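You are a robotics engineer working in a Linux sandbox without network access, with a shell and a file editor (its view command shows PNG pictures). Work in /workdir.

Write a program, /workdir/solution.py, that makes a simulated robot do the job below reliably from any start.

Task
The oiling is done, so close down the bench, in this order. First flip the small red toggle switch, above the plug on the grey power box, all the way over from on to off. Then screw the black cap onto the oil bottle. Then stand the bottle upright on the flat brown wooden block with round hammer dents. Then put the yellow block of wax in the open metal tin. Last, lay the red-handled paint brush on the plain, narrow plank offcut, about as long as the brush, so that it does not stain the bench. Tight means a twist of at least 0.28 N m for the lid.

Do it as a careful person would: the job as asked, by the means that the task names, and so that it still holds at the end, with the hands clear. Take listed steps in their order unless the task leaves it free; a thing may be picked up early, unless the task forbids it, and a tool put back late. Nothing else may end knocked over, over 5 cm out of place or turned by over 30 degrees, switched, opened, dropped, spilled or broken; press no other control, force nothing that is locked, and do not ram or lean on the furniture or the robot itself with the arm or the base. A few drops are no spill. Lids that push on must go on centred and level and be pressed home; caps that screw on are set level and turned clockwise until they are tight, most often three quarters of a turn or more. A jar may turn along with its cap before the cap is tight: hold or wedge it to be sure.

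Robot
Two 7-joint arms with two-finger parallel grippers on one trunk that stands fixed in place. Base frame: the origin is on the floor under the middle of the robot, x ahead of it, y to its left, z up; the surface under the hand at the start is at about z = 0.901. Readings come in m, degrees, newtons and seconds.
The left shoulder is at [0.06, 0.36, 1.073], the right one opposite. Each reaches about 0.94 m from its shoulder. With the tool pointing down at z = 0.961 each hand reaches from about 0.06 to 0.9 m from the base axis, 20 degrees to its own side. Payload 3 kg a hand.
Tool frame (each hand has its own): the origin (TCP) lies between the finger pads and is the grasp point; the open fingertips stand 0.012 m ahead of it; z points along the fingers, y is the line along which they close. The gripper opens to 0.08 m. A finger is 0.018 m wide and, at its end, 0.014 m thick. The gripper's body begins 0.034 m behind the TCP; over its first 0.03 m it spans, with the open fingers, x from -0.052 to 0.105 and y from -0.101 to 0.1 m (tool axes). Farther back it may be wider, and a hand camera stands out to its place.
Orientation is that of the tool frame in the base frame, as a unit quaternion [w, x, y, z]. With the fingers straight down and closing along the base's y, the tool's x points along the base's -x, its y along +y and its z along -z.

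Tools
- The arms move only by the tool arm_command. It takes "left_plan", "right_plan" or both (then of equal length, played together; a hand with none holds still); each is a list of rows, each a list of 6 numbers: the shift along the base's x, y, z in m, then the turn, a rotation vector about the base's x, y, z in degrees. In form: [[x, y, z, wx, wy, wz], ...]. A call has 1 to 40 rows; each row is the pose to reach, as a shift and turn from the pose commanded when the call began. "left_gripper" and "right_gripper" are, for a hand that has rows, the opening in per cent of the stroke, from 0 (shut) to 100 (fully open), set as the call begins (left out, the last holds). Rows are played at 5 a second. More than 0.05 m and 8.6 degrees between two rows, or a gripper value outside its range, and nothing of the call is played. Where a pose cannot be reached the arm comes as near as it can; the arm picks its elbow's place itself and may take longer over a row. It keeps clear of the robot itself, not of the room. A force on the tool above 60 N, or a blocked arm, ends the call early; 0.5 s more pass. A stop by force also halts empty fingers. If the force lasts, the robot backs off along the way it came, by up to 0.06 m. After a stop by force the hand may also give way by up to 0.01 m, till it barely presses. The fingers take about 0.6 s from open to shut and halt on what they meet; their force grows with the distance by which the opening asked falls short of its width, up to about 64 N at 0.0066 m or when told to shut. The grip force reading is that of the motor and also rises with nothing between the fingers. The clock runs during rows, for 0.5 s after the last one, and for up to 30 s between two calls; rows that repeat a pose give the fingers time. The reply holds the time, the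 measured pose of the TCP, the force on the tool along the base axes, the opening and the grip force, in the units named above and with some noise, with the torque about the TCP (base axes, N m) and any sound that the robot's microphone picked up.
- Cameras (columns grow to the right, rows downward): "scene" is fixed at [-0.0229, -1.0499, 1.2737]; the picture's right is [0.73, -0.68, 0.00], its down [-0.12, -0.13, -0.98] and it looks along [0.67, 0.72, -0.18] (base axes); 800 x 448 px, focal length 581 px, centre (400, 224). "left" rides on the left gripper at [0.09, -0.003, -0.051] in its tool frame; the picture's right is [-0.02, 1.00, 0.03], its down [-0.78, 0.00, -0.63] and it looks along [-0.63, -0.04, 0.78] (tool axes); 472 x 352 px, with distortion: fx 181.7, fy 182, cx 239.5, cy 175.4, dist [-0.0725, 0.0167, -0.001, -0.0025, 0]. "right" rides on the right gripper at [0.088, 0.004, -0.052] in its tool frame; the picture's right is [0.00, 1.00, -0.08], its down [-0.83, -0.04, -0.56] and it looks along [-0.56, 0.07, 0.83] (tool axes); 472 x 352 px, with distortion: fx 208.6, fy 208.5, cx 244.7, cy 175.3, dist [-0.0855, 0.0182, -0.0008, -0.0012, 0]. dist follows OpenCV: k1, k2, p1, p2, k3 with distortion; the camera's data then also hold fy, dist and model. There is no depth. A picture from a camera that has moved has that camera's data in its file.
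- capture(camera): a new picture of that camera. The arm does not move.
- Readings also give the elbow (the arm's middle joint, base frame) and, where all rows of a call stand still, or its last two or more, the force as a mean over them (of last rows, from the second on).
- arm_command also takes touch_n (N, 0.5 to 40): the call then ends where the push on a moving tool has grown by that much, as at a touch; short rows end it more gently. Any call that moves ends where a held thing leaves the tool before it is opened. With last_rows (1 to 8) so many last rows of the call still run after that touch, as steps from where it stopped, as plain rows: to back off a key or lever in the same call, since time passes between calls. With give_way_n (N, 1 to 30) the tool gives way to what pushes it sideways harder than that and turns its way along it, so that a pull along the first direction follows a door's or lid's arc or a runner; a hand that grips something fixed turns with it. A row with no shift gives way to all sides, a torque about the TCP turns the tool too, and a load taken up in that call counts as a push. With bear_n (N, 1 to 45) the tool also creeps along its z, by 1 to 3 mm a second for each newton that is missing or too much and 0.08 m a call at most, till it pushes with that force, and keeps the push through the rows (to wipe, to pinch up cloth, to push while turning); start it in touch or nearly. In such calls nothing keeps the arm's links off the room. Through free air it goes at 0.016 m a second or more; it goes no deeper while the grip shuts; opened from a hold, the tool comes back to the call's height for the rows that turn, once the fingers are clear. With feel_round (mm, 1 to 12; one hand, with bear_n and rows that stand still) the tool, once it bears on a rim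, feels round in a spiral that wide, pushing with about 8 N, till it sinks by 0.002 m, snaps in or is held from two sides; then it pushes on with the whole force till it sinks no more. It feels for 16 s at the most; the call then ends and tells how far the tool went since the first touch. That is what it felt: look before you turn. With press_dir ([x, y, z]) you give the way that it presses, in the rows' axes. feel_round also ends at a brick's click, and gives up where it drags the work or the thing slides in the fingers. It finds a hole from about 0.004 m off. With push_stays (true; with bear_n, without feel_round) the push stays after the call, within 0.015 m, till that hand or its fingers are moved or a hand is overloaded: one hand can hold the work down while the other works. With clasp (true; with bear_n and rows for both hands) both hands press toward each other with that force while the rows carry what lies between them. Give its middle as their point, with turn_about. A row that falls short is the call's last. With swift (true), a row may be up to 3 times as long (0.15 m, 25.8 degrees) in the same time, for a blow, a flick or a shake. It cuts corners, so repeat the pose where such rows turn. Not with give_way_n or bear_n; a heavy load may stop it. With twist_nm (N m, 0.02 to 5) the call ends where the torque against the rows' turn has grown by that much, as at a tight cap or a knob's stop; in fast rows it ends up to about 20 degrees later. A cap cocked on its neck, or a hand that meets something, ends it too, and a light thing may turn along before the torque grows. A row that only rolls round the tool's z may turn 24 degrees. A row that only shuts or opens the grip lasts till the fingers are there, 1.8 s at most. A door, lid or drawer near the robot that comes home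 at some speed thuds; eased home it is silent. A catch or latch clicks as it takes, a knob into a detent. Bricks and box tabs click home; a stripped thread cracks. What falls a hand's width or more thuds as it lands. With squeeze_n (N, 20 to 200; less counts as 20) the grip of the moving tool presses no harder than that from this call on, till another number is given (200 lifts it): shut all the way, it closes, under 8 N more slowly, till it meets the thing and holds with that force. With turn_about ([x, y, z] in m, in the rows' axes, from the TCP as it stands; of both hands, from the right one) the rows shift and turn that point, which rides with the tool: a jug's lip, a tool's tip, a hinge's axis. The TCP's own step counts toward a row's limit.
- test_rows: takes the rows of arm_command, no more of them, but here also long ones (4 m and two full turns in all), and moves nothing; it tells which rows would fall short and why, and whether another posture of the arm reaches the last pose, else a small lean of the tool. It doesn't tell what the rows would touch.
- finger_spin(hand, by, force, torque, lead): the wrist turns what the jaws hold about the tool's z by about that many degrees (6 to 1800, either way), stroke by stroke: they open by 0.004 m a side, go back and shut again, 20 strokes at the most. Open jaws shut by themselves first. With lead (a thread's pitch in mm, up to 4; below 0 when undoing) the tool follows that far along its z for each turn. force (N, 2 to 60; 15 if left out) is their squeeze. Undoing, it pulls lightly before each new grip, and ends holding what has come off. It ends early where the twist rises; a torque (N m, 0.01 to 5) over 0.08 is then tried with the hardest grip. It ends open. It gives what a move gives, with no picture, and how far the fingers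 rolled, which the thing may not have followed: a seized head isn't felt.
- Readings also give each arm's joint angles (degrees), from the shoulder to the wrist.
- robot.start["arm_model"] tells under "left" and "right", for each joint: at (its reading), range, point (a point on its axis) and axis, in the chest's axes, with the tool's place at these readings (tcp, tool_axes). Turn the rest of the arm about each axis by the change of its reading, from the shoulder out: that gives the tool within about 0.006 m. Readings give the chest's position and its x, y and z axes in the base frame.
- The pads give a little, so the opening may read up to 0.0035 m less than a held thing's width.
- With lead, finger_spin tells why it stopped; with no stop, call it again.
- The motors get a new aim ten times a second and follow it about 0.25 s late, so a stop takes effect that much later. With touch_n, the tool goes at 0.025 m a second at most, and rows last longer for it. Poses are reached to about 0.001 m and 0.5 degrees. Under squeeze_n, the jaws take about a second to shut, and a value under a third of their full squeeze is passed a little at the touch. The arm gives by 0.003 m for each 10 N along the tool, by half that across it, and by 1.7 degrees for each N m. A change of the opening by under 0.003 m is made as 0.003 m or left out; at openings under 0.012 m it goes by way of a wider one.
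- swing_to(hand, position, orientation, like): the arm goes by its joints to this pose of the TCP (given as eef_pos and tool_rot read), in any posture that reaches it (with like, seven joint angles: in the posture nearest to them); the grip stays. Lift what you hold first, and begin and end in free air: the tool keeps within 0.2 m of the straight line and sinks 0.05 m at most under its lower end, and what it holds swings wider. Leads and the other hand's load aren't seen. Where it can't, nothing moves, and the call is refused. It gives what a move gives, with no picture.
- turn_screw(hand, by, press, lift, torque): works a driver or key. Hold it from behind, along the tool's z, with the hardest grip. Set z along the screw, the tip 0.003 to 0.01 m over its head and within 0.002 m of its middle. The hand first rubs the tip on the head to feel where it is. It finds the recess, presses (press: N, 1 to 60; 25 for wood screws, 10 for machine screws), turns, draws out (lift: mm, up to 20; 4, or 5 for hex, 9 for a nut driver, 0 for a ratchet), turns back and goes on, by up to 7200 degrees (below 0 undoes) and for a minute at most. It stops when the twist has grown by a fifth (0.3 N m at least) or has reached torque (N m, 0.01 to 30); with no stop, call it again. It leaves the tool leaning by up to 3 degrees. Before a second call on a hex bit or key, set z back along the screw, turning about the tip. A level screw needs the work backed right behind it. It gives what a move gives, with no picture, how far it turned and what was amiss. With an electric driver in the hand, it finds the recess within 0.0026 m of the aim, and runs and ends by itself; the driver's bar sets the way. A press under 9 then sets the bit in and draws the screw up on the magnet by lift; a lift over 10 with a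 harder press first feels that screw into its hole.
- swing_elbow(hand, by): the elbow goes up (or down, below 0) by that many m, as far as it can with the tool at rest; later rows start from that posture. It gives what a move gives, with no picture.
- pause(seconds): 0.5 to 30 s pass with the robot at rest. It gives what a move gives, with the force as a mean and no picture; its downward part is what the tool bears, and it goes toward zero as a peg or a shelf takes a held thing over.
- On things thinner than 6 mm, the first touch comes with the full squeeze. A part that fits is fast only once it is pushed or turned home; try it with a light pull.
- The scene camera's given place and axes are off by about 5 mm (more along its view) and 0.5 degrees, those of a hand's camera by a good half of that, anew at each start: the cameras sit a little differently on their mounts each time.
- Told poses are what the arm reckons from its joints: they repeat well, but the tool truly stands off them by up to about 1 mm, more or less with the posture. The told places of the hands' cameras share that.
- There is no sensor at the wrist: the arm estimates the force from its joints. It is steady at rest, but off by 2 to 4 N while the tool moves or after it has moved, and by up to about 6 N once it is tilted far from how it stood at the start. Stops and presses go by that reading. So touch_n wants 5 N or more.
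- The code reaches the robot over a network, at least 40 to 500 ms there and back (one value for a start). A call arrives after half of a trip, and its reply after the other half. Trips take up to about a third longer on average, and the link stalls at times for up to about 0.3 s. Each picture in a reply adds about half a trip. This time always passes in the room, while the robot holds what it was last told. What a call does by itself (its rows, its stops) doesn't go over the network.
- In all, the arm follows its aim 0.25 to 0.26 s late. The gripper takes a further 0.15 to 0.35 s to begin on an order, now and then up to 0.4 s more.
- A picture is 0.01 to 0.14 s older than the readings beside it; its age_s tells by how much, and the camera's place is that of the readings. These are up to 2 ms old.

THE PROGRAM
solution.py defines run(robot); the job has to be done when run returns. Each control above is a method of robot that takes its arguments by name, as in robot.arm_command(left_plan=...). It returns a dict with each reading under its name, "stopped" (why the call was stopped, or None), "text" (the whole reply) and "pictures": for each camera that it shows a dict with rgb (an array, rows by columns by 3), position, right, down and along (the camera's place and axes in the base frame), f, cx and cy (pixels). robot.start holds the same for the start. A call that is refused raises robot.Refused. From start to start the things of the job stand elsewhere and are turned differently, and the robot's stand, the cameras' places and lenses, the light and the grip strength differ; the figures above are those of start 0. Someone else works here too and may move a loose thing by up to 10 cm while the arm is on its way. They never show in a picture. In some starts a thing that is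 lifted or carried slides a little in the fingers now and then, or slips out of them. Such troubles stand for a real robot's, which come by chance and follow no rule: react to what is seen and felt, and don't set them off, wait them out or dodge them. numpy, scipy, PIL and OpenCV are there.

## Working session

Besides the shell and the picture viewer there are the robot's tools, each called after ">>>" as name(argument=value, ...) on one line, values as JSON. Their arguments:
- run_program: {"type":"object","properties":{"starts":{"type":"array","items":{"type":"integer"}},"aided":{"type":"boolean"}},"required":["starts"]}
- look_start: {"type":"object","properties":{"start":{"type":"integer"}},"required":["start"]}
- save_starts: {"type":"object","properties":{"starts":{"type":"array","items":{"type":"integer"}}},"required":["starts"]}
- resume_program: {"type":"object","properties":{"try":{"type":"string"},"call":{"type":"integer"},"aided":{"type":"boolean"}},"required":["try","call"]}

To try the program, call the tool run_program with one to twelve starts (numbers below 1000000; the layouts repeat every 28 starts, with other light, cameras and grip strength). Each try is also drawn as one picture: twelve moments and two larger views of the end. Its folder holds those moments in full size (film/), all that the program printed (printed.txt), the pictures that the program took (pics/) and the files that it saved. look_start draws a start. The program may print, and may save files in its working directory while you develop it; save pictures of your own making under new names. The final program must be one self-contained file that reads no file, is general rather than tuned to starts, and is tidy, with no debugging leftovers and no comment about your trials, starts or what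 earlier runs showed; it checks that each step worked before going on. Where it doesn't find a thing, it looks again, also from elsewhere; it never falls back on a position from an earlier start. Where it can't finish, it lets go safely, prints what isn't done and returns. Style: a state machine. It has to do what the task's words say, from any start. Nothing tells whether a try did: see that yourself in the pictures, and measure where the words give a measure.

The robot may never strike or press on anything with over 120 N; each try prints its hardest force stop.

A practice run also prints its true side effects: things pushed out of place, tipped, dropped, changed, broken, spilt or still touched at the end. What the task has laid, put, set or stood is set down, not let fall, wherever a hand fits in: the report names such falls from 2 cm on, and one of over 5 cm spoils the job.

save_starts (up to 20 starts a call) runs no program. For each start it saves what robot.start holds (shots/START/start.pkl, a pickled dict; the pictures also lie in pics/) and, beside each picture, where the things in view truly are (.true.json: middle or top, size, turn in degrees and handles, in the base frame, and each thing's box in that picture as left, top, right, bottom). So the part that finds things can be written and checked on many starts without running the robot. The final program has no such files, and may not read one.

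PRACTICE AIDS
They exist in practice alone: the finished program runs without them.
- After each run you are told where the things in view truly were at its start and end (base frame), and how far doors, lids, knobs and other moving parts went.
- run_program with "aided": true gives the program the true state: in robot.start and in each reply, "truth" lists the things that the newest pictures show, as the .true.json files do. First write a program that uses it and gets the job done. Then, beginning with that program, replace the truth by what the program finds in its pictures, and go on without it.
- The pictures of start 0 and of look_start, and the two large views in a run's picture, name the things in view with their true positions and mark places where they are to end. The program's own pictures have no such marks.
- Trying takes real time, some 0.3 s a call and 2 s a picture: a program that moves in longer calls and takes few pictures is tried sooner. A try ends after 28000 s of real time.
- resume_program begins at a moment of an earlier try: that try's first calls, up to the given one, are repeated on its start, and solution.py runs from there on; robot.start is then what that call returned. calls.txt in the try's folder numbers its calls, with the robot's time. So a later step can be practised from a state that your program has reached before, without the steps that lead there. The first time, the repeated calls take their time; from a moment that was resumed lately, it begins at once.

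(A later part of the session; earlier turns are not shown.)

```bash
cd /workdir && cat src/60_hand.py src/70_bench.py
```

```text
# ------------------------------------------------------------------------------------ motion


TOUCH = 7.0
ARM_MARGIN = 0.008


@dataclass(eq=False)
class Grasp:
    """The tool's pose in a thing's own frame, and the thing's width between the pads."""
    position: np.ndarray
    axes: np.ndarray
    width: float
    cost: float = 0.0

    def tool_pose(self, thing):
        return thing.point(self.position), thing.axes @ self.axes

    def between(self, thing, pose):
        """The grasp with which a tool at this pose holds the thing."""
        return replace(self, position=(pose[0] - thing.position) @ thing.axes, axes=thing.axes.T @ pose[1])


@dataclass(eq=False)
class Load:
    """A thing in a hand, and where it was taken from."""
    name: str
    origin: Thing
    grasp: Grasp


@dataclass(eq=False)
class Reach:
    """A pose to work at; `lead` points from there to where the straight approach begins."""
    position: np.ndarray
    axes: np.ndarray
    lead: np.ndarray
    cost: float = 0.0
    hand: "Hand" = None
    posture: np.ndarray = None
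    opening: float = None

    @property
    def hover(self):
        return self.position + self.lead, self.axes


def cheapest_first(options):
    return sorted(options, key=lambda option: option.cost)


class Hand:
    """One arm with its gripper and camera: plain moves, and planned ways round obstacles."""

    def __init__(self, robot, readings, side):
        self.robot, self.readings, self.side = robot, readings, side
        self.model = ArmModel(robot.start, side)
        self.other = None
        self.load = None
        self.mount = np.zeros(6)

    @property
    def pose(self):
        return tool_pose(self.readings, self.side)

    @property
    def joints(self):
        return np.array(self.readings[self.side + "_joint angles"])

    @property
    def opening(self):
        return self.readings[self.side + "_opening"]

    @property
    def twist(self):
        return self.readings[self.side + "_moment"][2]

    @property
    def held(self):
        """The load where it is now."""
        position, axes = self.pose
        axes = axes @ self.load.grasp.axes.T
        return replace(self.load.origin, position=position - axes @ self.load.grasp.position, axes=axes)

    def call(self, control, **arguments):
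        reply = getattr(self.robot, control)(**arguments)
        self.readings.update(reply)
        return reply

    def rows(self, poses):
        position, axes = self.pose
        return [np.r_[p - position, rotvec(r @ axes.T)].tolist() for p, r in poses]

    def command(self, rows, opening=None, **options):
        if opening is not None:
            options[self.side + "_gripper"] = float(np.clip(100 * opening / FULL_OPENING, 0, 100))
        return self.call("arm_command", **{self.side + "_plan": rows}, **options)

    def play(self, poses, opening=None, **options):
        """Go through the poses, in calls that each turn less than half a turn."""
        while True:
            rows = list(itertools.takewhile(lambda row: norm(row[3:]) < 170, self.rows(poses[:40])))
            reply = self.command(rows, opening, **options)
            poses = poses[len(rows):]
            if reply["stopped"] or not poses:
                return reply

    def move(self, position, axes=None, step=0.03, opening=None, **options):
        end = position, self.pose[1] if axes is None else axes
        return self.play(line(self.pose, end, step), opening, **options)

    def shift(self, offset, **options):
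        return self.move(self.pose[0] + offset, **options)

    def grip(self, opening, **options):
        return self.command([[0.0] * 6], opening, **options)

    def feel(self, position, beyond=0.0):
        """Move gently to a position and `beyond` it; returns whether a touch ended the move."""
        start, axes = self.pose
        way = unit(position - start)
        near = position - way * min(0.008, norm(position - start)), axes
        poses = line(self.pose, near, 0.01) + line(near, (position + way * beyond, axes), 0.002)
        touched = bool(self.play(poses, touch_n=TOUCH)["stopped"])
        self.check_load()
        return touched

    def spheres(self, opening):
        """The gripper and its load as spheres in the tool frame."""
        spheres = [self.model.body, self.model.finger_spheres(opening)]
        if self.load:
            grasp = self.load.grasp
            points = self.load.origin.shape.outline[::5, :3]
            points = (np.vstack([points, points * [1, 1, 0]]) - grasp.position) @ grasp.axes
            spheres.append(np.column_stack([points, np.full(len(points), 0.003)]))
        return np.vstack(spheres)

    def hull(self):
        spheres = np.vstack([self.model.body, self.model.finger_spheres(self.opening)])
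        centres, radii = self.model.hull(self.joints, spheres)
        return centres[0], radii

    def clearance(self, joints, solids, opening):
        return least_gaps(*self.model.hull(joints, self.spheres(opening)), solids)

    def arm_clearance(self, joints, solids):
        return least_gaps(*self.model.hull(joints, np.zeros((0, 4))), solids)

    def roomy(self, reaches, solids, clutter, opening):
        """The reaches with room for the gripper all along their approach, dearer where it is tight.

        The fingers may enter the clutter."""
        fingers, body = self.model.finger_spheres(opening), self.model.body
        kept, gaps = np.arange(len(reaches)), np.ones((2, len(reaches)))
        positions, axes, leads = (np.array([getattr(reach, key) for reach in reaches])
                                  for key in ("position", "axes", "lead"))
        near = [solid for solid in solids if solid.distance(positions).min() < 0.25]
        for share in (0, 0.2, 0.5, 1):
            origins = (positions + share * leads)[kept, None]
            for row, spheres, obstacles in zip(gaps, (fingers, body), (near, near + clutter)):
                centres = origins + spheres[:, :3] @ axes[kept].mT
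                row[kept] = np.minimum(row[kept], least_gaps(centres, spheres[:, 3], obstacles))
            kept = np.flatnonzero((gaps[0] > 0.0005) & (gaps[1] > 0.003))
        costs = 2 * ramp(gaps[0], 0.006, 0) ** 2 + 4 * ramp(gaps[1], 0.015, 0) ** 2
        return [replace(reaches[i], cost=reaches[i].cost + costs[i]) for i in kept]

    def shortlist(self, reaches):
        """The cheapest reaches within the arm's span that differ clearly in the tool's turn."""
        options, chosen, now = [], [], self.pose[1]
        for reach in reaches:
            stretch = self.model.wrist_reach(*reach.hover) - EASY_WRIST_REACH
            if stretch < 0.02:
                effort = ramp(stretch, -0.02, 0.02) + 0.03 * np.sqrt(norm(rotvec(reach.axes @ now.T)))
                options.append(replace(reach, cost=reach.cost + effort))
        for option in cheapest_first(options):
            if len(chosen) < 24 and all(np.linalg.norm(option.axes - other.axes) > 0.3 for other in chosen):
                chosen.append(option)
        return chosen

    def feasible(self, reaches, solids, clutter, opening):
        """The best of the reaches that this hand can make, fully costed."""
        model, reaches = self.model, self.shortlist(self.roomy(reaches, solids, clutter, opening))
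        index, postures = model.postures([reach.hover for reach in reaches])
        if not len(index):
            return []
        positions, axes, costs = (np.array([getattr(reaches[i], key) for i in index])
                                  for key in ("position", "axes", "cost"))
        working, miss = model.inverse(positions, axes, postures, 20)
        arm_gaps = self.arm_clearance(working, solids + clutter)
        costs = (costs + np.maximum(model.strain(postures), model.strain(working))
                 + 4 * ramp(arm_gaps, 0.05, 0) ** 2)
        best = {index[k]: replace(reaches[index[k]], cost=costs[k], hand=self, posture=postures[k],
                                  opening=opening)
                for k in np.argsort(-costs) if miss[k] < 5e-4 and arm_gaps[k] > ARM_MARGIN}
        return cheapest_first(best.values())

    def gap_to_other(self, joints):
        centres, radii = self.model.hull(joints, self.model.body[self.model.body[:, 3] > 0.004])
        others, other_radii = self.other.hull()
        squares = (centres ** 2).sum(-1)[..., None] + (others ** 2).sum(-1) - 2 * centres @ others.T
        return (np.sqrt(np.abs(squares)) - radii[:, None] - other_radii).min(axis=(1, 2))

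    def is_free(self, joints, solids, opening, margin=0.02):
        """Whether a way keeps the margin from each obstacle, or near its ends what they have."""
        centres, radii = self.model.hull(joints, self.spheres(opening))
        gaps = np.array([self.gap_to_other(joints) - 0.01]
                        + [least_gaps(centres, radii, [solid]) for solid in solids])
        travelled = np.r_[0, np.cumsum(norm(np.diff(self.model.forward(joints)[0], axis=0)))]
        allowed = np.minimum(gaps[:, :1] + 0.2 * np.maximum(travelled - 0.08, 0),
                             gaps[:, -1:] + 0.2 * np.maximum(travelled[-1] - travelled - 0.08, 0))
        return bool(np.all(gaps >= np.minimum(margin, allowed - 0.001 - 0.3 * np.maximum(allowed, 0))))

    def way_by_rows(self, reach, solids, heights):
        """The lowest free way up, across and down from whose end the reach can be made."""
        start, goal, opening, model = self.pose, reach.hover, reach.opening, self.model
        approach = line(goal, (reach.position, reach.axes))
        for long_way, height in itertools.product((False, True), heights):
            over = [model.drawn_in(at_height(p, height), r) if height > p[2] + 0.005 else (p, r)
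                    for p, r in (start, goal)]
            across = line(*over, long_way=long_way)
            if max(model.wrist_reach(*pose) for pose in over) < EASY_WRIST_REACH + 0.002:
                across = [model.drawn_in(*pose) for pose in across]
            corners = [start, over[0], *across, goal]
            poses = [pose for a, b in zip(corners, corners[1:])
                     if norm(a[0] - b[0]) + np.abs(a[1] - b[1]).max() > 1e-5
                     for pose in line(a, b, 0.045, 8.3)] or [goal]
            joints = model.follow(self.joints, poses + approach)
            if (joints is not None and self.arm_clearance(joints[-1], solids)[0] > ARM_MARGIN
                    and self.is_free(np.vstack([self.joints, joints[:len(poses)]]), solids, opening)):
                return [("rows", poses)]
        return None

    def way_by_swing(self, reach, solids, heights):
        """Up, by the joints into the posture that the reach needs, and down."""
        start, goal, opening, model = self.pose, reach.hover, reach.opening, self.model
        for height in heights:
            over = [model.drawn_in(at_height(p, max(height, p[2])), r) for p, r in (start, goal)]
            rise = model.follow(self.joints, line(start, over[0]))
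            fall = model.follow(reach.posture, line(goal, over[1]))
            if rise is None or fall is None:
                continue
            swing = np.linspace(rise[-1], fall[-1], 30)
            joints = np.vstack([self.joints, rise, swing, fall[::-1], reach.posture])
            if self.clearance(swing, solids, opening).min() > 0.05 and self.is_free(joints, solids, opening):
                return [("rows", line(start, over[0])), ("swing", (*over[1], fall[-1])),
                        ("rows", line(over[1], goal))]
        return None

    def go(self, way, opening=None):
        """Follow a way and end it with the elbow up; returns whether the hand got there."""
        for kind, leg in way:
            if kind == "rows":
                self.check(self.play(leg, opening))
            elif not self.swing(*leg):
                return False
        if abs(self.joints[1]) > 5 and abs(self.joints[2]) > 30:
            with suppress(self.robot.Refused):
                self.call("swing_elbow", hand=self.side, by=0.3)
        (position, axes), (goal, goal_axes) = self.pose, way[-1][1][-1]
        return norm(goal - position) < 0.006 and norm(rotvec(goal_axes @ axes.T)) < 3

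    def swing(self, position, axes, posture):
        """Go by the joints; returns whether the robot agreed to."""
        orientation = Rotation.from_matrix(axes).as_quat(scalar_first=True)
        try:
            self.check(self.call("swing_to", hand=self.side, position=position.tolist(),
                                 orientation=orientation.tolist(), like=posture.tolist()))
        except self.robot.Refused:
            return False
        return True

    def check_load(self):
        if "left the tool" in (self.readings.get("stopped") or ""):
            self.call("pause", seconds=1)
        if self.load and self.opening < self.load.grasp.width / 3:
            name, self.load = self.load.name, None
            raise Setback(f"the {name} slipped out of the fingers")

    def check(self, reply):
        """Make sure that a move ran to its end and that the load is still there."""
        self.check_load()
        if reply["stopped"]:
            raise Setback(f"the {self.side} arm was stopped: {reply['stopped']}")

    def rise(self, height):
        """Go straight up, then inwards as far as the arm's reach demands."""
        position, axes = self.pose
        self.check(self.move(*self.model.drawn_in(position + height * UP, axes)))

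    def room_to_turn(self, clockwise):
        """How far the wrist can still turn the downward tool, as seen from above."""
        rising = (self.model.forward(self.joints)[3][0, 6, 2] < 0) == clockwise
        return self.model.high[6] - self.joints[6] if rising else self.joints[6] - self.model.low[6]

    def turn(self, angle, step=20.0, opening=None, **options):
        """Turn about the vertical, clockwise as seen from above."""
        angles = np.linspace(0, -angle, int(np.ceil(max(abs(angle) / step, 1))) + 1)[1:]
        return self.command([[0, 0, 0, 0, 0, float(a)] for a in angles], opening, **options)


# --------------------------------------------------------------------------------- the bench

CLUTTER_HEIGHT = 0.027      # pegs, chips and tools that lie about and are not looked for
MIDWAY = np.array([0.42, 0.0, 0.0])     # where both hands work at ease
LANDMARKS = ("power box", "beam", "bottle", "charger", "tin")
SUPPORTS = ("block", "offcut", "charger")

# Viewpoints of both hands: x, sideways shift, z, yaw, tilt.
SURVEYS = (((0.38, 0, 1.28, 0, -12), (0.50, 0.09, 1.25, -55, 0), (0.52, 0, 1.27, 0, -15),
            (0.50, -0.09, 1.25, 55, 0), (0.61, 0, 1.25, 0, 15)),
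           ((0.48, -0.2, 1.26, -35, 15), (0.36, -0.22, 1.25, -20, -15), (0.45, 0, 1.27, 0, 25),
            (0.38, 0.2, 1.25, 20, -15), (0.50, 0.18, 1.26, 25, 15)))


class Bench:
    """What is known of the bench: its height and where the things are."""

    def __init__(self, robot, hands):
        self.robot, self.hands = robot, hands
        self.middle = np.clip(np.mean([hand.pose[0][1] for hand in hands]), -0.25, 0.25)
        self.height = None
        self.first_views = []
        self.things = {}
        self.handled = set()

    def solids(self, *without):
        without += tuple(hand.load.name for hand in self.hands if hand.load)
        return [solid for name, thing in self.things.items() if name not in without
                for solid in thing.solids()]

    @property
    def clutter(self):
        return [Solid((self.height + CLUTTER_HEIGHT) * UP, (3.0,))]

    def bare_spots(self, room):
        """Spots between two things, and so surely on the bench, with that much room; handiest first."""
        spots = [at_height(a.position + share * (b.position - a.position), self.height)
                 for a, b in itertools.combinations(self.things.values(), 2) for share in (0.3, 0.5, 0.7)]
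        spots = [spot for spot in spots if min(solid.distance(spot) for solid in self.solids()) > room]
        return sorted(spots, key=lambda spot: norm(spot - MIDWAY))

    def snap(self, hand):
        picture = self.robot.capture(camera=hand.side)["pictures"][hand.side]
        spheres, radii = map(np.concatenate, zip(*(each.hull() for each in self.hands)))
        return View(picture, hand.mount, spheres, radii)

    def sweep(self, viewpoints):
        """Lead both cameras over the bench, side by side."""
        views = []
        for x, shift, z, yaw, tilt in viewpoints:
            plans = {}
            for hand in self.hands:
                position = np.array([x, self.middle + shift - 0.2 * hand.model.mirror, z])
                goal = hand.model.drawn_in(position, tool_axes(yaw, tilt))
                plans[hand.side + "_plan"] = hand.rows(line(hand.pose, goal))
            count = max(map(len, plans.values())) + 1
            self.hands[0].call("arm_command", **{key: rows + rows[-1:] * (count - len(rows))
                                                 for key, rows in plans.items()})
            views += [self.snap(hand) for hand in self.hands]
        return views

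    def survey(self, shapes):
        """Find the given things anywhere on the bench, from further viewpoints if need be."""
        centre = np.array([0.65, self.middle, 0])
        views, missing = [self.snap(hand) for hand in self.hands], dict(shapes)
        for name in missing:
            self.things.pop(name, None)
        for viewpoints in SURVEYS:
            views += self.sweep(viewpoints)
            if self.height is None:
                mounts = [hand.mount for hand in self.hands]
                self.height = calibrate(views, mounts, Grid(centre, 0.55, 0.002))
                self.first_views = list(views)
            for name, shape in list(missing.items()):
                areas = [(at_height(centre, self.height), 0.62)]
                if name in self.handled:
                    areas += [(self.things[support].solids()[0].top, 0.12)
                              for support in SUPPORTS if support in self.things]
                fits = [fit for form, area in itertools.product((shape, *shape.tumbled), areas)
                        for fit in search(form, views, *area, self.screens(name))]
                if self.accept(name, fits, views):
                    del missing[name]
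            if not missing:
                return
        raise Setback("not found: " + ", ".join(missing))

    def screens(self, name):
        """The tall solids, which may hide the named thing."""
        return self.solids(name, *(other for other in self.things if other not in LANDMARKS))

    def locate(self, name, views):
        """Update a thing from close views; that it has been moved is believed of three or more."""
        known, screens = self.things[name], self.screens(name)
        fits = [refine(known, views + (self.first_views if name == "power box" else []), screens)]
        fits += [fit for fit in search(known.shape, views, known.position, 0.13, screens)
                 if fit.score > fits[0].score + 0.05]
        best = max(fits, key=lambda fit: fit.score)
        if np.any([view.shows(best.outline) for view in views], axis=0).mean() < 0.55:
            fits = []
        if len(views) < 3 and norm(best.position - known.position) > 0.012:
            fits = []
        return self.accept(name, fits, views)

    def accept(self, name, fits, views):
        """Take the best of the fits as the thing's place, if it is good enough."""
        fits = [fit for fit in fits if fit.score > fit.shape.least]
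        if name == "wax" and self.wax_in_tin(views):
            fits = [Thing(SHAPES[name], self.things["tin"].point(TIN_FLOOR * UP), np.eye(3))]
        if fits:
            best = self.things[name] = max(fits, key=lambda fit: fit.score)
            if len(best.shape.scales) > 1:
                best.shape = replace(best.shape, scales=(best.scale,))
        return bool(fits)

    def wax_in_tin(self, views):
        """In there it shows no outline, only its colour through the tin's mouth."""
        if "tin" not in self.things or "wax" not in self.handled:
            return False
        mouth = self.things["tin"].point(np.vstack([ring(r, TIN_HEIGHT) for r in (0.012, 0.022, 0.03)]))
        return any(np.mean(view.sample(view.colours["yellow"] * view.clear, view.project(mouth))
                           * in_sight(mouth, view.position, self.screens("tin"))) > 0.12 for view in views)
```

```bash
cd /workdir && cat src/80_handling.py
```

```text
# ------------------------------------------------------------------- grasps and resting places

CAP_SEAT = 0.1585           # height of the cap's lower rim when it sits loose on the neck
LAST_GAP = 0.004            # places are planned this high; the rest of the way is felt


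def pinch(point, axes, width, cost):
    """The grasp that has the ends of the pads on a point."""
    return Grasp(np.array(point) - 0.008 * axes[:, 2], axes, width, cost)


def cap_grasps(cap):
    return [pinch([0, 0, 0.007], tool_axes(0), 2 * CAP_RADIUS, 0)]


def slanting_grasps(thing):
    """Any way to get a small thing out of a tight spot."""
    (_, _, top, half), = thing.shape.solids
    return [pinch([0, 0, top - depth], tool_axes(yaw, tilt, roll), 2 * radius,
                  abs(tilt) / 40 + abs(roll) / 10 - 200 * (depth - 0.008))
            for (yaw, radius), depth, tilt, roll in itertools.product(
                zip((0, 90), half[::-1]), (0.008, 0.004), (0, 8, 15, -25, -40, -55), (0, 10, -10))]


def bottle_grasps(bottle, tilts=(0, 20, 40, 60)):
    return [Grasp((CAPPED_HEIGHT - 0.004) * UP, tool_axes(0, tilt), 2 * CAP_RADIUS, tilt / 40)
            for tilt in tilts]


def wax_grasps(wax):
    """Near the end that will be uppermost in the tin, with the hand leaning that way."""
    (_, _, top, half), = wax.shape.solids
    return [pinch([half[0] - 0.014, 0, top - depth], tool_axes(yaw, tilt), 2 * half[1], cost + abs(tilt) / 100)
            for (depth, cost), (yaw, tilt) in itertools.product(
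                ((0.01, 0), (0.004, 1)), ((0, 0), (0, -12), (0, -25), (0, -40), (180, 0), (180, 12)))]


def brush_grasps(brush):
    """By the handle, as near the head as there is room for."""
    return [Grasp(np.array([x, 0, 0.0145 + 0.0003 * abs(roll) + 0.0001 * abs(tilt)]),
                  tool_axes(yaw, tilt, roll), width, cost + yaw / 120 + abs(tilt) / 40 + abs(roll) / 10)
            for (x, width, cost), yaw, (tilt, roll) in itertools.product(
                ((-0.038, 0.022, 0), (-0.078, 0.03, 1)), (0, 180),
                ((0, 0), (0, 10), (0, -10), (-25, 0), (15, 0)))]


@dataclass
class Place:
    """A thing where it is to be let go; `lead` points to where it is let down from."""
    thing: Thing
    lead: np.ndarray
    cost: float = 0.0


def on_the_neck(cap, bottle):
    seated = replace(cap, position=bottle.point(CAP_SEAT * UP), axes=np.eye(3))
    return [Place(twin, 0.04 * UP) for twin in seated.twins()]


def on_the_block(bottle, block):
    standing = replace(bottle, position=block.point(BLOCK_SIZE * UP) + LAST_GAP * UP, axes=np.eye(3))
    return [Place(twin, 0.03 * UP) for twin in standing.twins()]


def in_the_tin(wax, tin):
    """It is too tight a fit to go in level: one end first, to the wall, as low as the fingers get."""
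    (_, _, top, _), = wax.shape.solids
    places = []
    for pitch, roll, yaw, gap in itertools.product((55, 65), (0, 12, -12), range(0, 360, 10),
                                                   np.arange(0.004, 0.04, 0.006)):
        axes = rot(yaw * UP) @ rot([0, -pitch, 0]) @ rot([roll, 0, 0])
        foot = tin.point((TIN_FLOOR + gap) * UP) - at_height(axes[:, 2] * top / 2, 0) - 0.004 * towards(yaw)
        foot[2] -= (wax.shape.outline[:, :3] @ axes[2]).min()
        places.append(Place(replace(wax, position=foot, axes=axes), 0.07 * UP + 0.012 * towards(yaw),
                            110 * gap + (pitch - 55 + abs(roll)) / 15))
    return places


def on_the_offcut(thing, offcut, along=0.0):
    turns = (0, 180) if thing.shape is SHAPES["brush"] else range(0, 360, 15)
    return [Place(replace(thing, position=offcut.point([along, 0, OFFCUT_SIZE[2]]) + gaps * LAST_GAP * UP,
                          axes=offcut.axes @ rot(turn * UP)), 0.06 * UP, 2 * (gaps - 1))
            for turn in turns for gaps in (1, 3)]


@dataclass
class Errand:
    """A thing to be taken to another, and how it may be held and set down."""
    thing: str
    goal: str
    grasps: callable
    places: callable
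    squeeze: float
    slack: float = 0.012    # how much the fingers open to let go
    beyond: float = 0.016   # how far under the planned place it is felt for
    early: float = 0.008    # how far over it a touch still counts as arriving


CAP = Errand("cap", "bottle", cap_grasps, on_the_neck, 40)
BOTTLE = Errand("bottle", "block", bottle_grasps, on_the_block, 200)
WAX = Errand("wax", "tin", wax_grasps, in_the_tin, 30, slack=0.003, beyond=0.0, early=0.02)
BRUSH = Errand("brush", "offcut", brush_grasps, on_the_offcut, 50)


# ---------------------------------------------------------------------------------- handling

PICK_HOVER = 0.07
DETOUR_COST = 1.2
DRAG = 0.03
# Further looks at a thing: aside, back and up.
SIDESTEPS = ((0, 0, 0), (0.09, 0, 0.03), (-0.09, 0, 0.03), (0, 0.08, 0.05), (0, 0, 0.13), (0.12, 0.04, 0.13))


class Handling:
    """Going places, looking at things, picking them up and setting them down."""

    def __init__(self, bench):
        self.bench, self.hands = bench, bench.hands
        self.fumbled = None

    @property
    def carrier(self):
        return next((hand for hand in self.hands if hand.load), None)

    def try_travel(self, reaches, make_room=True):
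        """Go to where the approach begins, for the best of the reaches that has a free way."""
        heights = self.bench.height + np.array([0, 0.11, 0.17, 0.235, 0.30, 0.37])
        for planner in (Hand.way_by_rows, Hand.way_by_swing, Hand.way_by_rows):
            for reach in reaches[:8]:
                hand = reach.hand
                if make_room and not hand.other.load:
                    self.park(hand.other)
                way = planner(hand, reach, self.bench.solids() + self.bench.clutter, heights)
                if way and hand.go(way, None if hand.load else reach.opening):
                    return reach
                if way and planner is Hand.way_by_rows:
                    break
        return None

    def travel(self, reaches):
        """The same, but an empty hand with no way from where it is sets out afresh."""
        reach = self.try_travel(reaches)
        if not reach and reaches and not reaches[0].hand.load and self.park(reaches[0].hand):
            reach = self.try_travel(reaches)
        if not reach:
            raise Setback("there is no free way to the work")
        return reach

    def park(self, hand):
        """Go aside, where the shoulder can untwist on the spot; returns whether the hand is there."""
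        spot = hand.model.shoulder + 0.535 * towards(-55 * hand.model.mirror) + 0.265 * UP
        if norm(hand.pose[0] - spot) > 0.02:
            reaches = hand.feasible([Reach(spot, FINGERS_DOWN, np.zeros(3))], [], [], FULL_OPENING)
            if not self.try_travel(reaches, make_room=False):
                return False
            turn, _, twist, *rest = hand.joints
            if abs(twist) > 60:
                hand.swing(spot, FINGERS_DOWN, np.array([wrap(turn + twist), 0, 0, *rest]))
        return True

    def inspect(self, hand, name):
        """Find a thing under the hand; if it is hidden or seems moved, from other sides too."""
        (position, axes), bench, views = hand.pose, self.bench, []
        outward = axes[:, 1] * np.copysign(1, axes[:, 1] @ bench.things["power box"].axes @ [1, 1, 0])
        ways = np.array([outward, np.cross(UP, axes[:, 1]), UP])
        for sidestep in SIDESTEPS:
            if any(sidestep):
                spot = Reach(*hand.model.drawn_in(position + sidestep @ ways, axes), np.zeros(3))
                if not self.try_travel(hand.feasible([spot], bench.solids(), bench.clutter, hand.opening)):
                    continue
            views.append(bench.snap(hand))
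            if hand.load:
                self.follow_slide(hand, views[-1])
                views[-1].hide(hand.held)
            if bench.locate(name, views):
                return
        raise Setback(f"the {name} is not where it was")

    @staticmethod
    def follow_slide(hand, view):
        """Update the grasp from how the load sits between the fingers."""
        if hand.load.origin.shape.period:
            seen = refine(hand.held, [view], shifts=(0, 2), turns=(1,))
            if seen.score > seen.shape.least:
                hand.load.grasp = hand.load.grasp.between(seen, hand.pose)

    def home_in(self, name, plan):
        """Travel and look in turn until the thing is seen where it was expected."""
        reach = self.travel(plan())
        for _ in range(4):
            expected = self.bench.things[name].position
            self.inspect(reach.hand, name)
            reach = self.travel(plan())
            if norm(self.bench.things[name].position - expected) < 0.008:
                return reach
        raise Setback(f"the {name} does not stay put")

    def picks(self, hand, name, grasp):
        reaches = [Reach(*grasp.tool_pose(twin), PICK_HOVER * UP) for twin in self.bench.things[name].twins()]
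        options = []
        for slack, cost in ((0.022, 0), (0.014, 0.5), (0.009, 2)):
            found = hand.feasible(reaches, self.bench.solids(name), self.bench.clutter,
                                  min(grasp.width + slack, FULL_OPENING))
            options += [replace(reach, cost=reach.cost + cost) for reach in found]
        return cheapest_first(options)

    def drops(self, hand, errand, grasp):
        places = errand.places(self.bench.things[errand.thing], self.bench.things[errand.goal])
        reaches = [Reach(*grasp.tool_pose(place.thing), place.lead, place.cost) for place in places]
        return hand.feasible(reaches, self.bench.solids(errand.thing), self.bench.clutter,
                             grasp.width + errand.slack)

    def choose_grasp(self, errand):
        """The cost, the hand and the grasp that suit both ends of an errand best."""
        best = np.inf, None, None
        grasps = cheapest_first(errand.grasps(self.bench.things[errand.thing]))
        for grasp, hand in itertools.product(grasps, self.hands):
            picks = self.picks(hand, errand.thing, grasp) if grasp.cost < best[0] else []
            if picks and grasp.cost + picks[0].cost < best[0]:
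                for drop in self.drops(hand, errand, grasp)[:1]:
                    if grasp.cost + picks[0].cost + drop.cost < best[0]:
                        best = grasp.cost + picks[0].cost + drop.cost, hand, grasp
        return best

    def pick_up(self, errand):
        """Take the errand's thing in a hand, first getting it into the open if need be."""
        name = errand.thing
        _, hand, grasp = self.choose_grasp(errand)
        tightness = self.picks(hand, name, grasp)[0].cost if hand else np.inf
        if tightness > DETOUR_COST and name in ("cap", "wax") and name != self.fumbled:
            detour = self.detour(errand)
            cost, first_hand, first_grasp = self.choose_grasp(detour)
            if cost + DETOUR_COST < tightness:
                self.seize(first_hand, detour, first_grasp)
                self.set_down(detour)
                _, hand, grasp = self.choose_grasp(errand)
        if name != "bottle" and (name == self.fumbled or not hand):
            self.drag_free(name)
            _, hand, grasp = self.choose_grasp(errand)
        if not hand:
            raise Setback(f"no hand can take the {name} to the {errand.goal}")
        self.seize(hand, errand, grasp)

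    def drag_free(self, name):
        """Press the shut fingers on a thing and draw it to where there is more room."""
        bench, solids = self.bench, self.bench.solids(name)

        def presses():
            spot = bench.things[name].solids()[0].top + LAST_GAP * UP
            turns = [tool_axes(yaw, tilt) for yaw in range(0, 360, 15) for tilt in (0, 15, -30)]
            reaches = [Reach(spot - FINGERTIP * axes[:, 2], axes, PICK_HOVER * UP, 2 * abs(axes[2, 0]))
                       for axes in turns]
            return cheapest_first(reach for hand in self.hands
                                  for reach in hand.feasible(reaches, solids, bench.clutter, 0))

        self.fumbled = None
        reach = self.home_in(name, presses)
        hand, thing = reach.hand, bench.things[name]
        way = max((DRAG * towards(angle) for angle in range(0, 360, 15)),
                  key=lambda way: min(solid.distance(thing.solids()[0].top + way) for solid in solids))
        if hand.feel(reach.position, beyond=0.012):
            position, axes = hand.pose
            hand.play([(position - 0.004 * UP + share * way, axes) for share in np.linspace(0, 1, 8)])
            thing.position = thing.position + way / 2
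        hand.check(hand.shift(PICK_HOVER * UP))
        self.inspect(hand, name)

    def turn_over(self, errand):
        """Let the other hand take the load from the opposite side and lay it down."""
        giver, bench = self.carrier, self.bench
        taker, load = giver.other, giver.load
        (_, _, top, _), = load.origin.shape.solids
        wide = load.grasp.width + 0.022
        meeting, facing = at_height(MIDWAY, bench.height + 0.36), tool_axes(90 * giver.model.mirror, 90)
        self.travel(giver.feasible([Reach(meeting, facing @ rot(roll * UP), np.zeros(3))
                                    for roll in range(0, 360, 45)], bench.solids(), bench.clutter, wide))
        position, axes = giver.pose
        reaches = [Reach(position + (2 * load.grasp.position[2] - top) * axes[:, 2],
                         axes @ FINGERS_DOWN @ rot(roll * UP), 0.06 * axes[:, 2]) for roll in (-90, 90)]
        reach = self.travel(taker.feasible(reaches, bench.solids(), bench.clutter, wide))
        taker.check(taker.move(reach.position, step=0.01))
        taker.grip(0, squeeze_n=errand.squeeze)
        if abs(taker.opening - load.grasp.width) < 0.009:
            giver.load, taker.load = None, load
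        empty = self.carrier.other
        empty.grip(wide)
        empty.check(empty.shift(-0.08 * empty.pose[1][:, 2], step=0.02))
        if empty is taker:
            raise Setback(f"the second hand did not get hold of the {load.name}")
        self.put_back(taker)

    def detour(self, errand):
        """The errand of laying the thing on the half of the offcut that is far from the bottle."""
        offcut, bottle = self.bench.things["offcut"], self.bench.things["bottle"]
        along = np.copysign(0.05, (offcut.position - bottle.position) @ offcut.axes[:, 0])
        return Errand(errand.thing, "offcut", slanting_grasps, partial(on_the_offcut, along=along), errand.squeeze)

    def seize(self, hand, errand, grasp):
        name = errand.thing
        reach = self.home_in(name, lambda: self.picks(hand, name, grasp))
        self.fumbled = name
        if hand.feel(reach.position) and hand.pose[0][2] > reach.position[2] + 0.004:
            hand.move(*reach.hover)
            raise Setback(f"the fingers met something over the {name}")
        self.bench.handled.add(name)
        hand.grip(0, squeeze_n=errand.squeeze)
        if abs(hand.opening - grasp.width) > 0.009:
            hand.grip(max(reach.opening, hand.opening + 0.005))
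            hand.move(*reach.hover)
            raise Setback(f"the fingers did not close on the {name}")
        thing = min(self.bench.things[name].twins(),
                    key=lambda twin: np.linalg.norm(grasp.tool_pose(twin)[1] - reach.axes))
        hand.load, self.fumbled = Load(name, thing, grasp.between(thing, hand.pose)), None
        hand.check(hand.move(*reach.hover, step=0.02))

    def carry(self, errand):
        """Take the load over its goal; returns the reach at which it rests there."""
        hand = self.carrier
        return self.home_in(errand.goal, lambda: self.drops(hand, errand, hand.load.grasp))

    def set_down(self, errand):
        hand = self.carrier
        reach = self.carry(errand)
        touched = hand.feel(reach.position, errand.beyond)
        if hand.pose[0][2] > reach.position[2] + errand.early or (errand.beyond and not touched):
            raise Setback(f"the {errand.thing} does not come to rest at the {errand.goal}")
        self.let_go(hand, errand.slack, reach.lead)

    def let_go(self, hand, slack, lead):
        held = hand.held
        self.bench.things[hand.load.name] = replace(held, axes=rot(held.yaw * UP))
        hand.load = None
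        hand.grip(hand.opening + slack + 0.002)
        hand.shift(lead, step=0.015)

    def put_back(self, hand):
        """Set the load down where it was taken from or, with no way there, on a bare spot."""
        bench, load = self.bench, hand.load
        room = norm(load.origin.shape.outline[:, :2]).max() + 0.015
        for spot in [load.origin.position, *bench.bare_spots(room)[:12]]:
            place = replace(load.origin, position=spot + LAST_GAP * UP)
            reaches = [Reach(*load.grasp.tool_pose(twin), 0.05 * UP) for twin in place.twins()]
            reach = self.try_travel(hand.feasible(reaches, bench.solids(), bench.clutter, hand.opening + 0.005))
            if reach and hand.feel(reach.position, beyond=0.045):
                self.let_go(hand, 0.005, reach.lead)
                return
        raise Setback(f"there is nowhere to put the {load.name} down")
```

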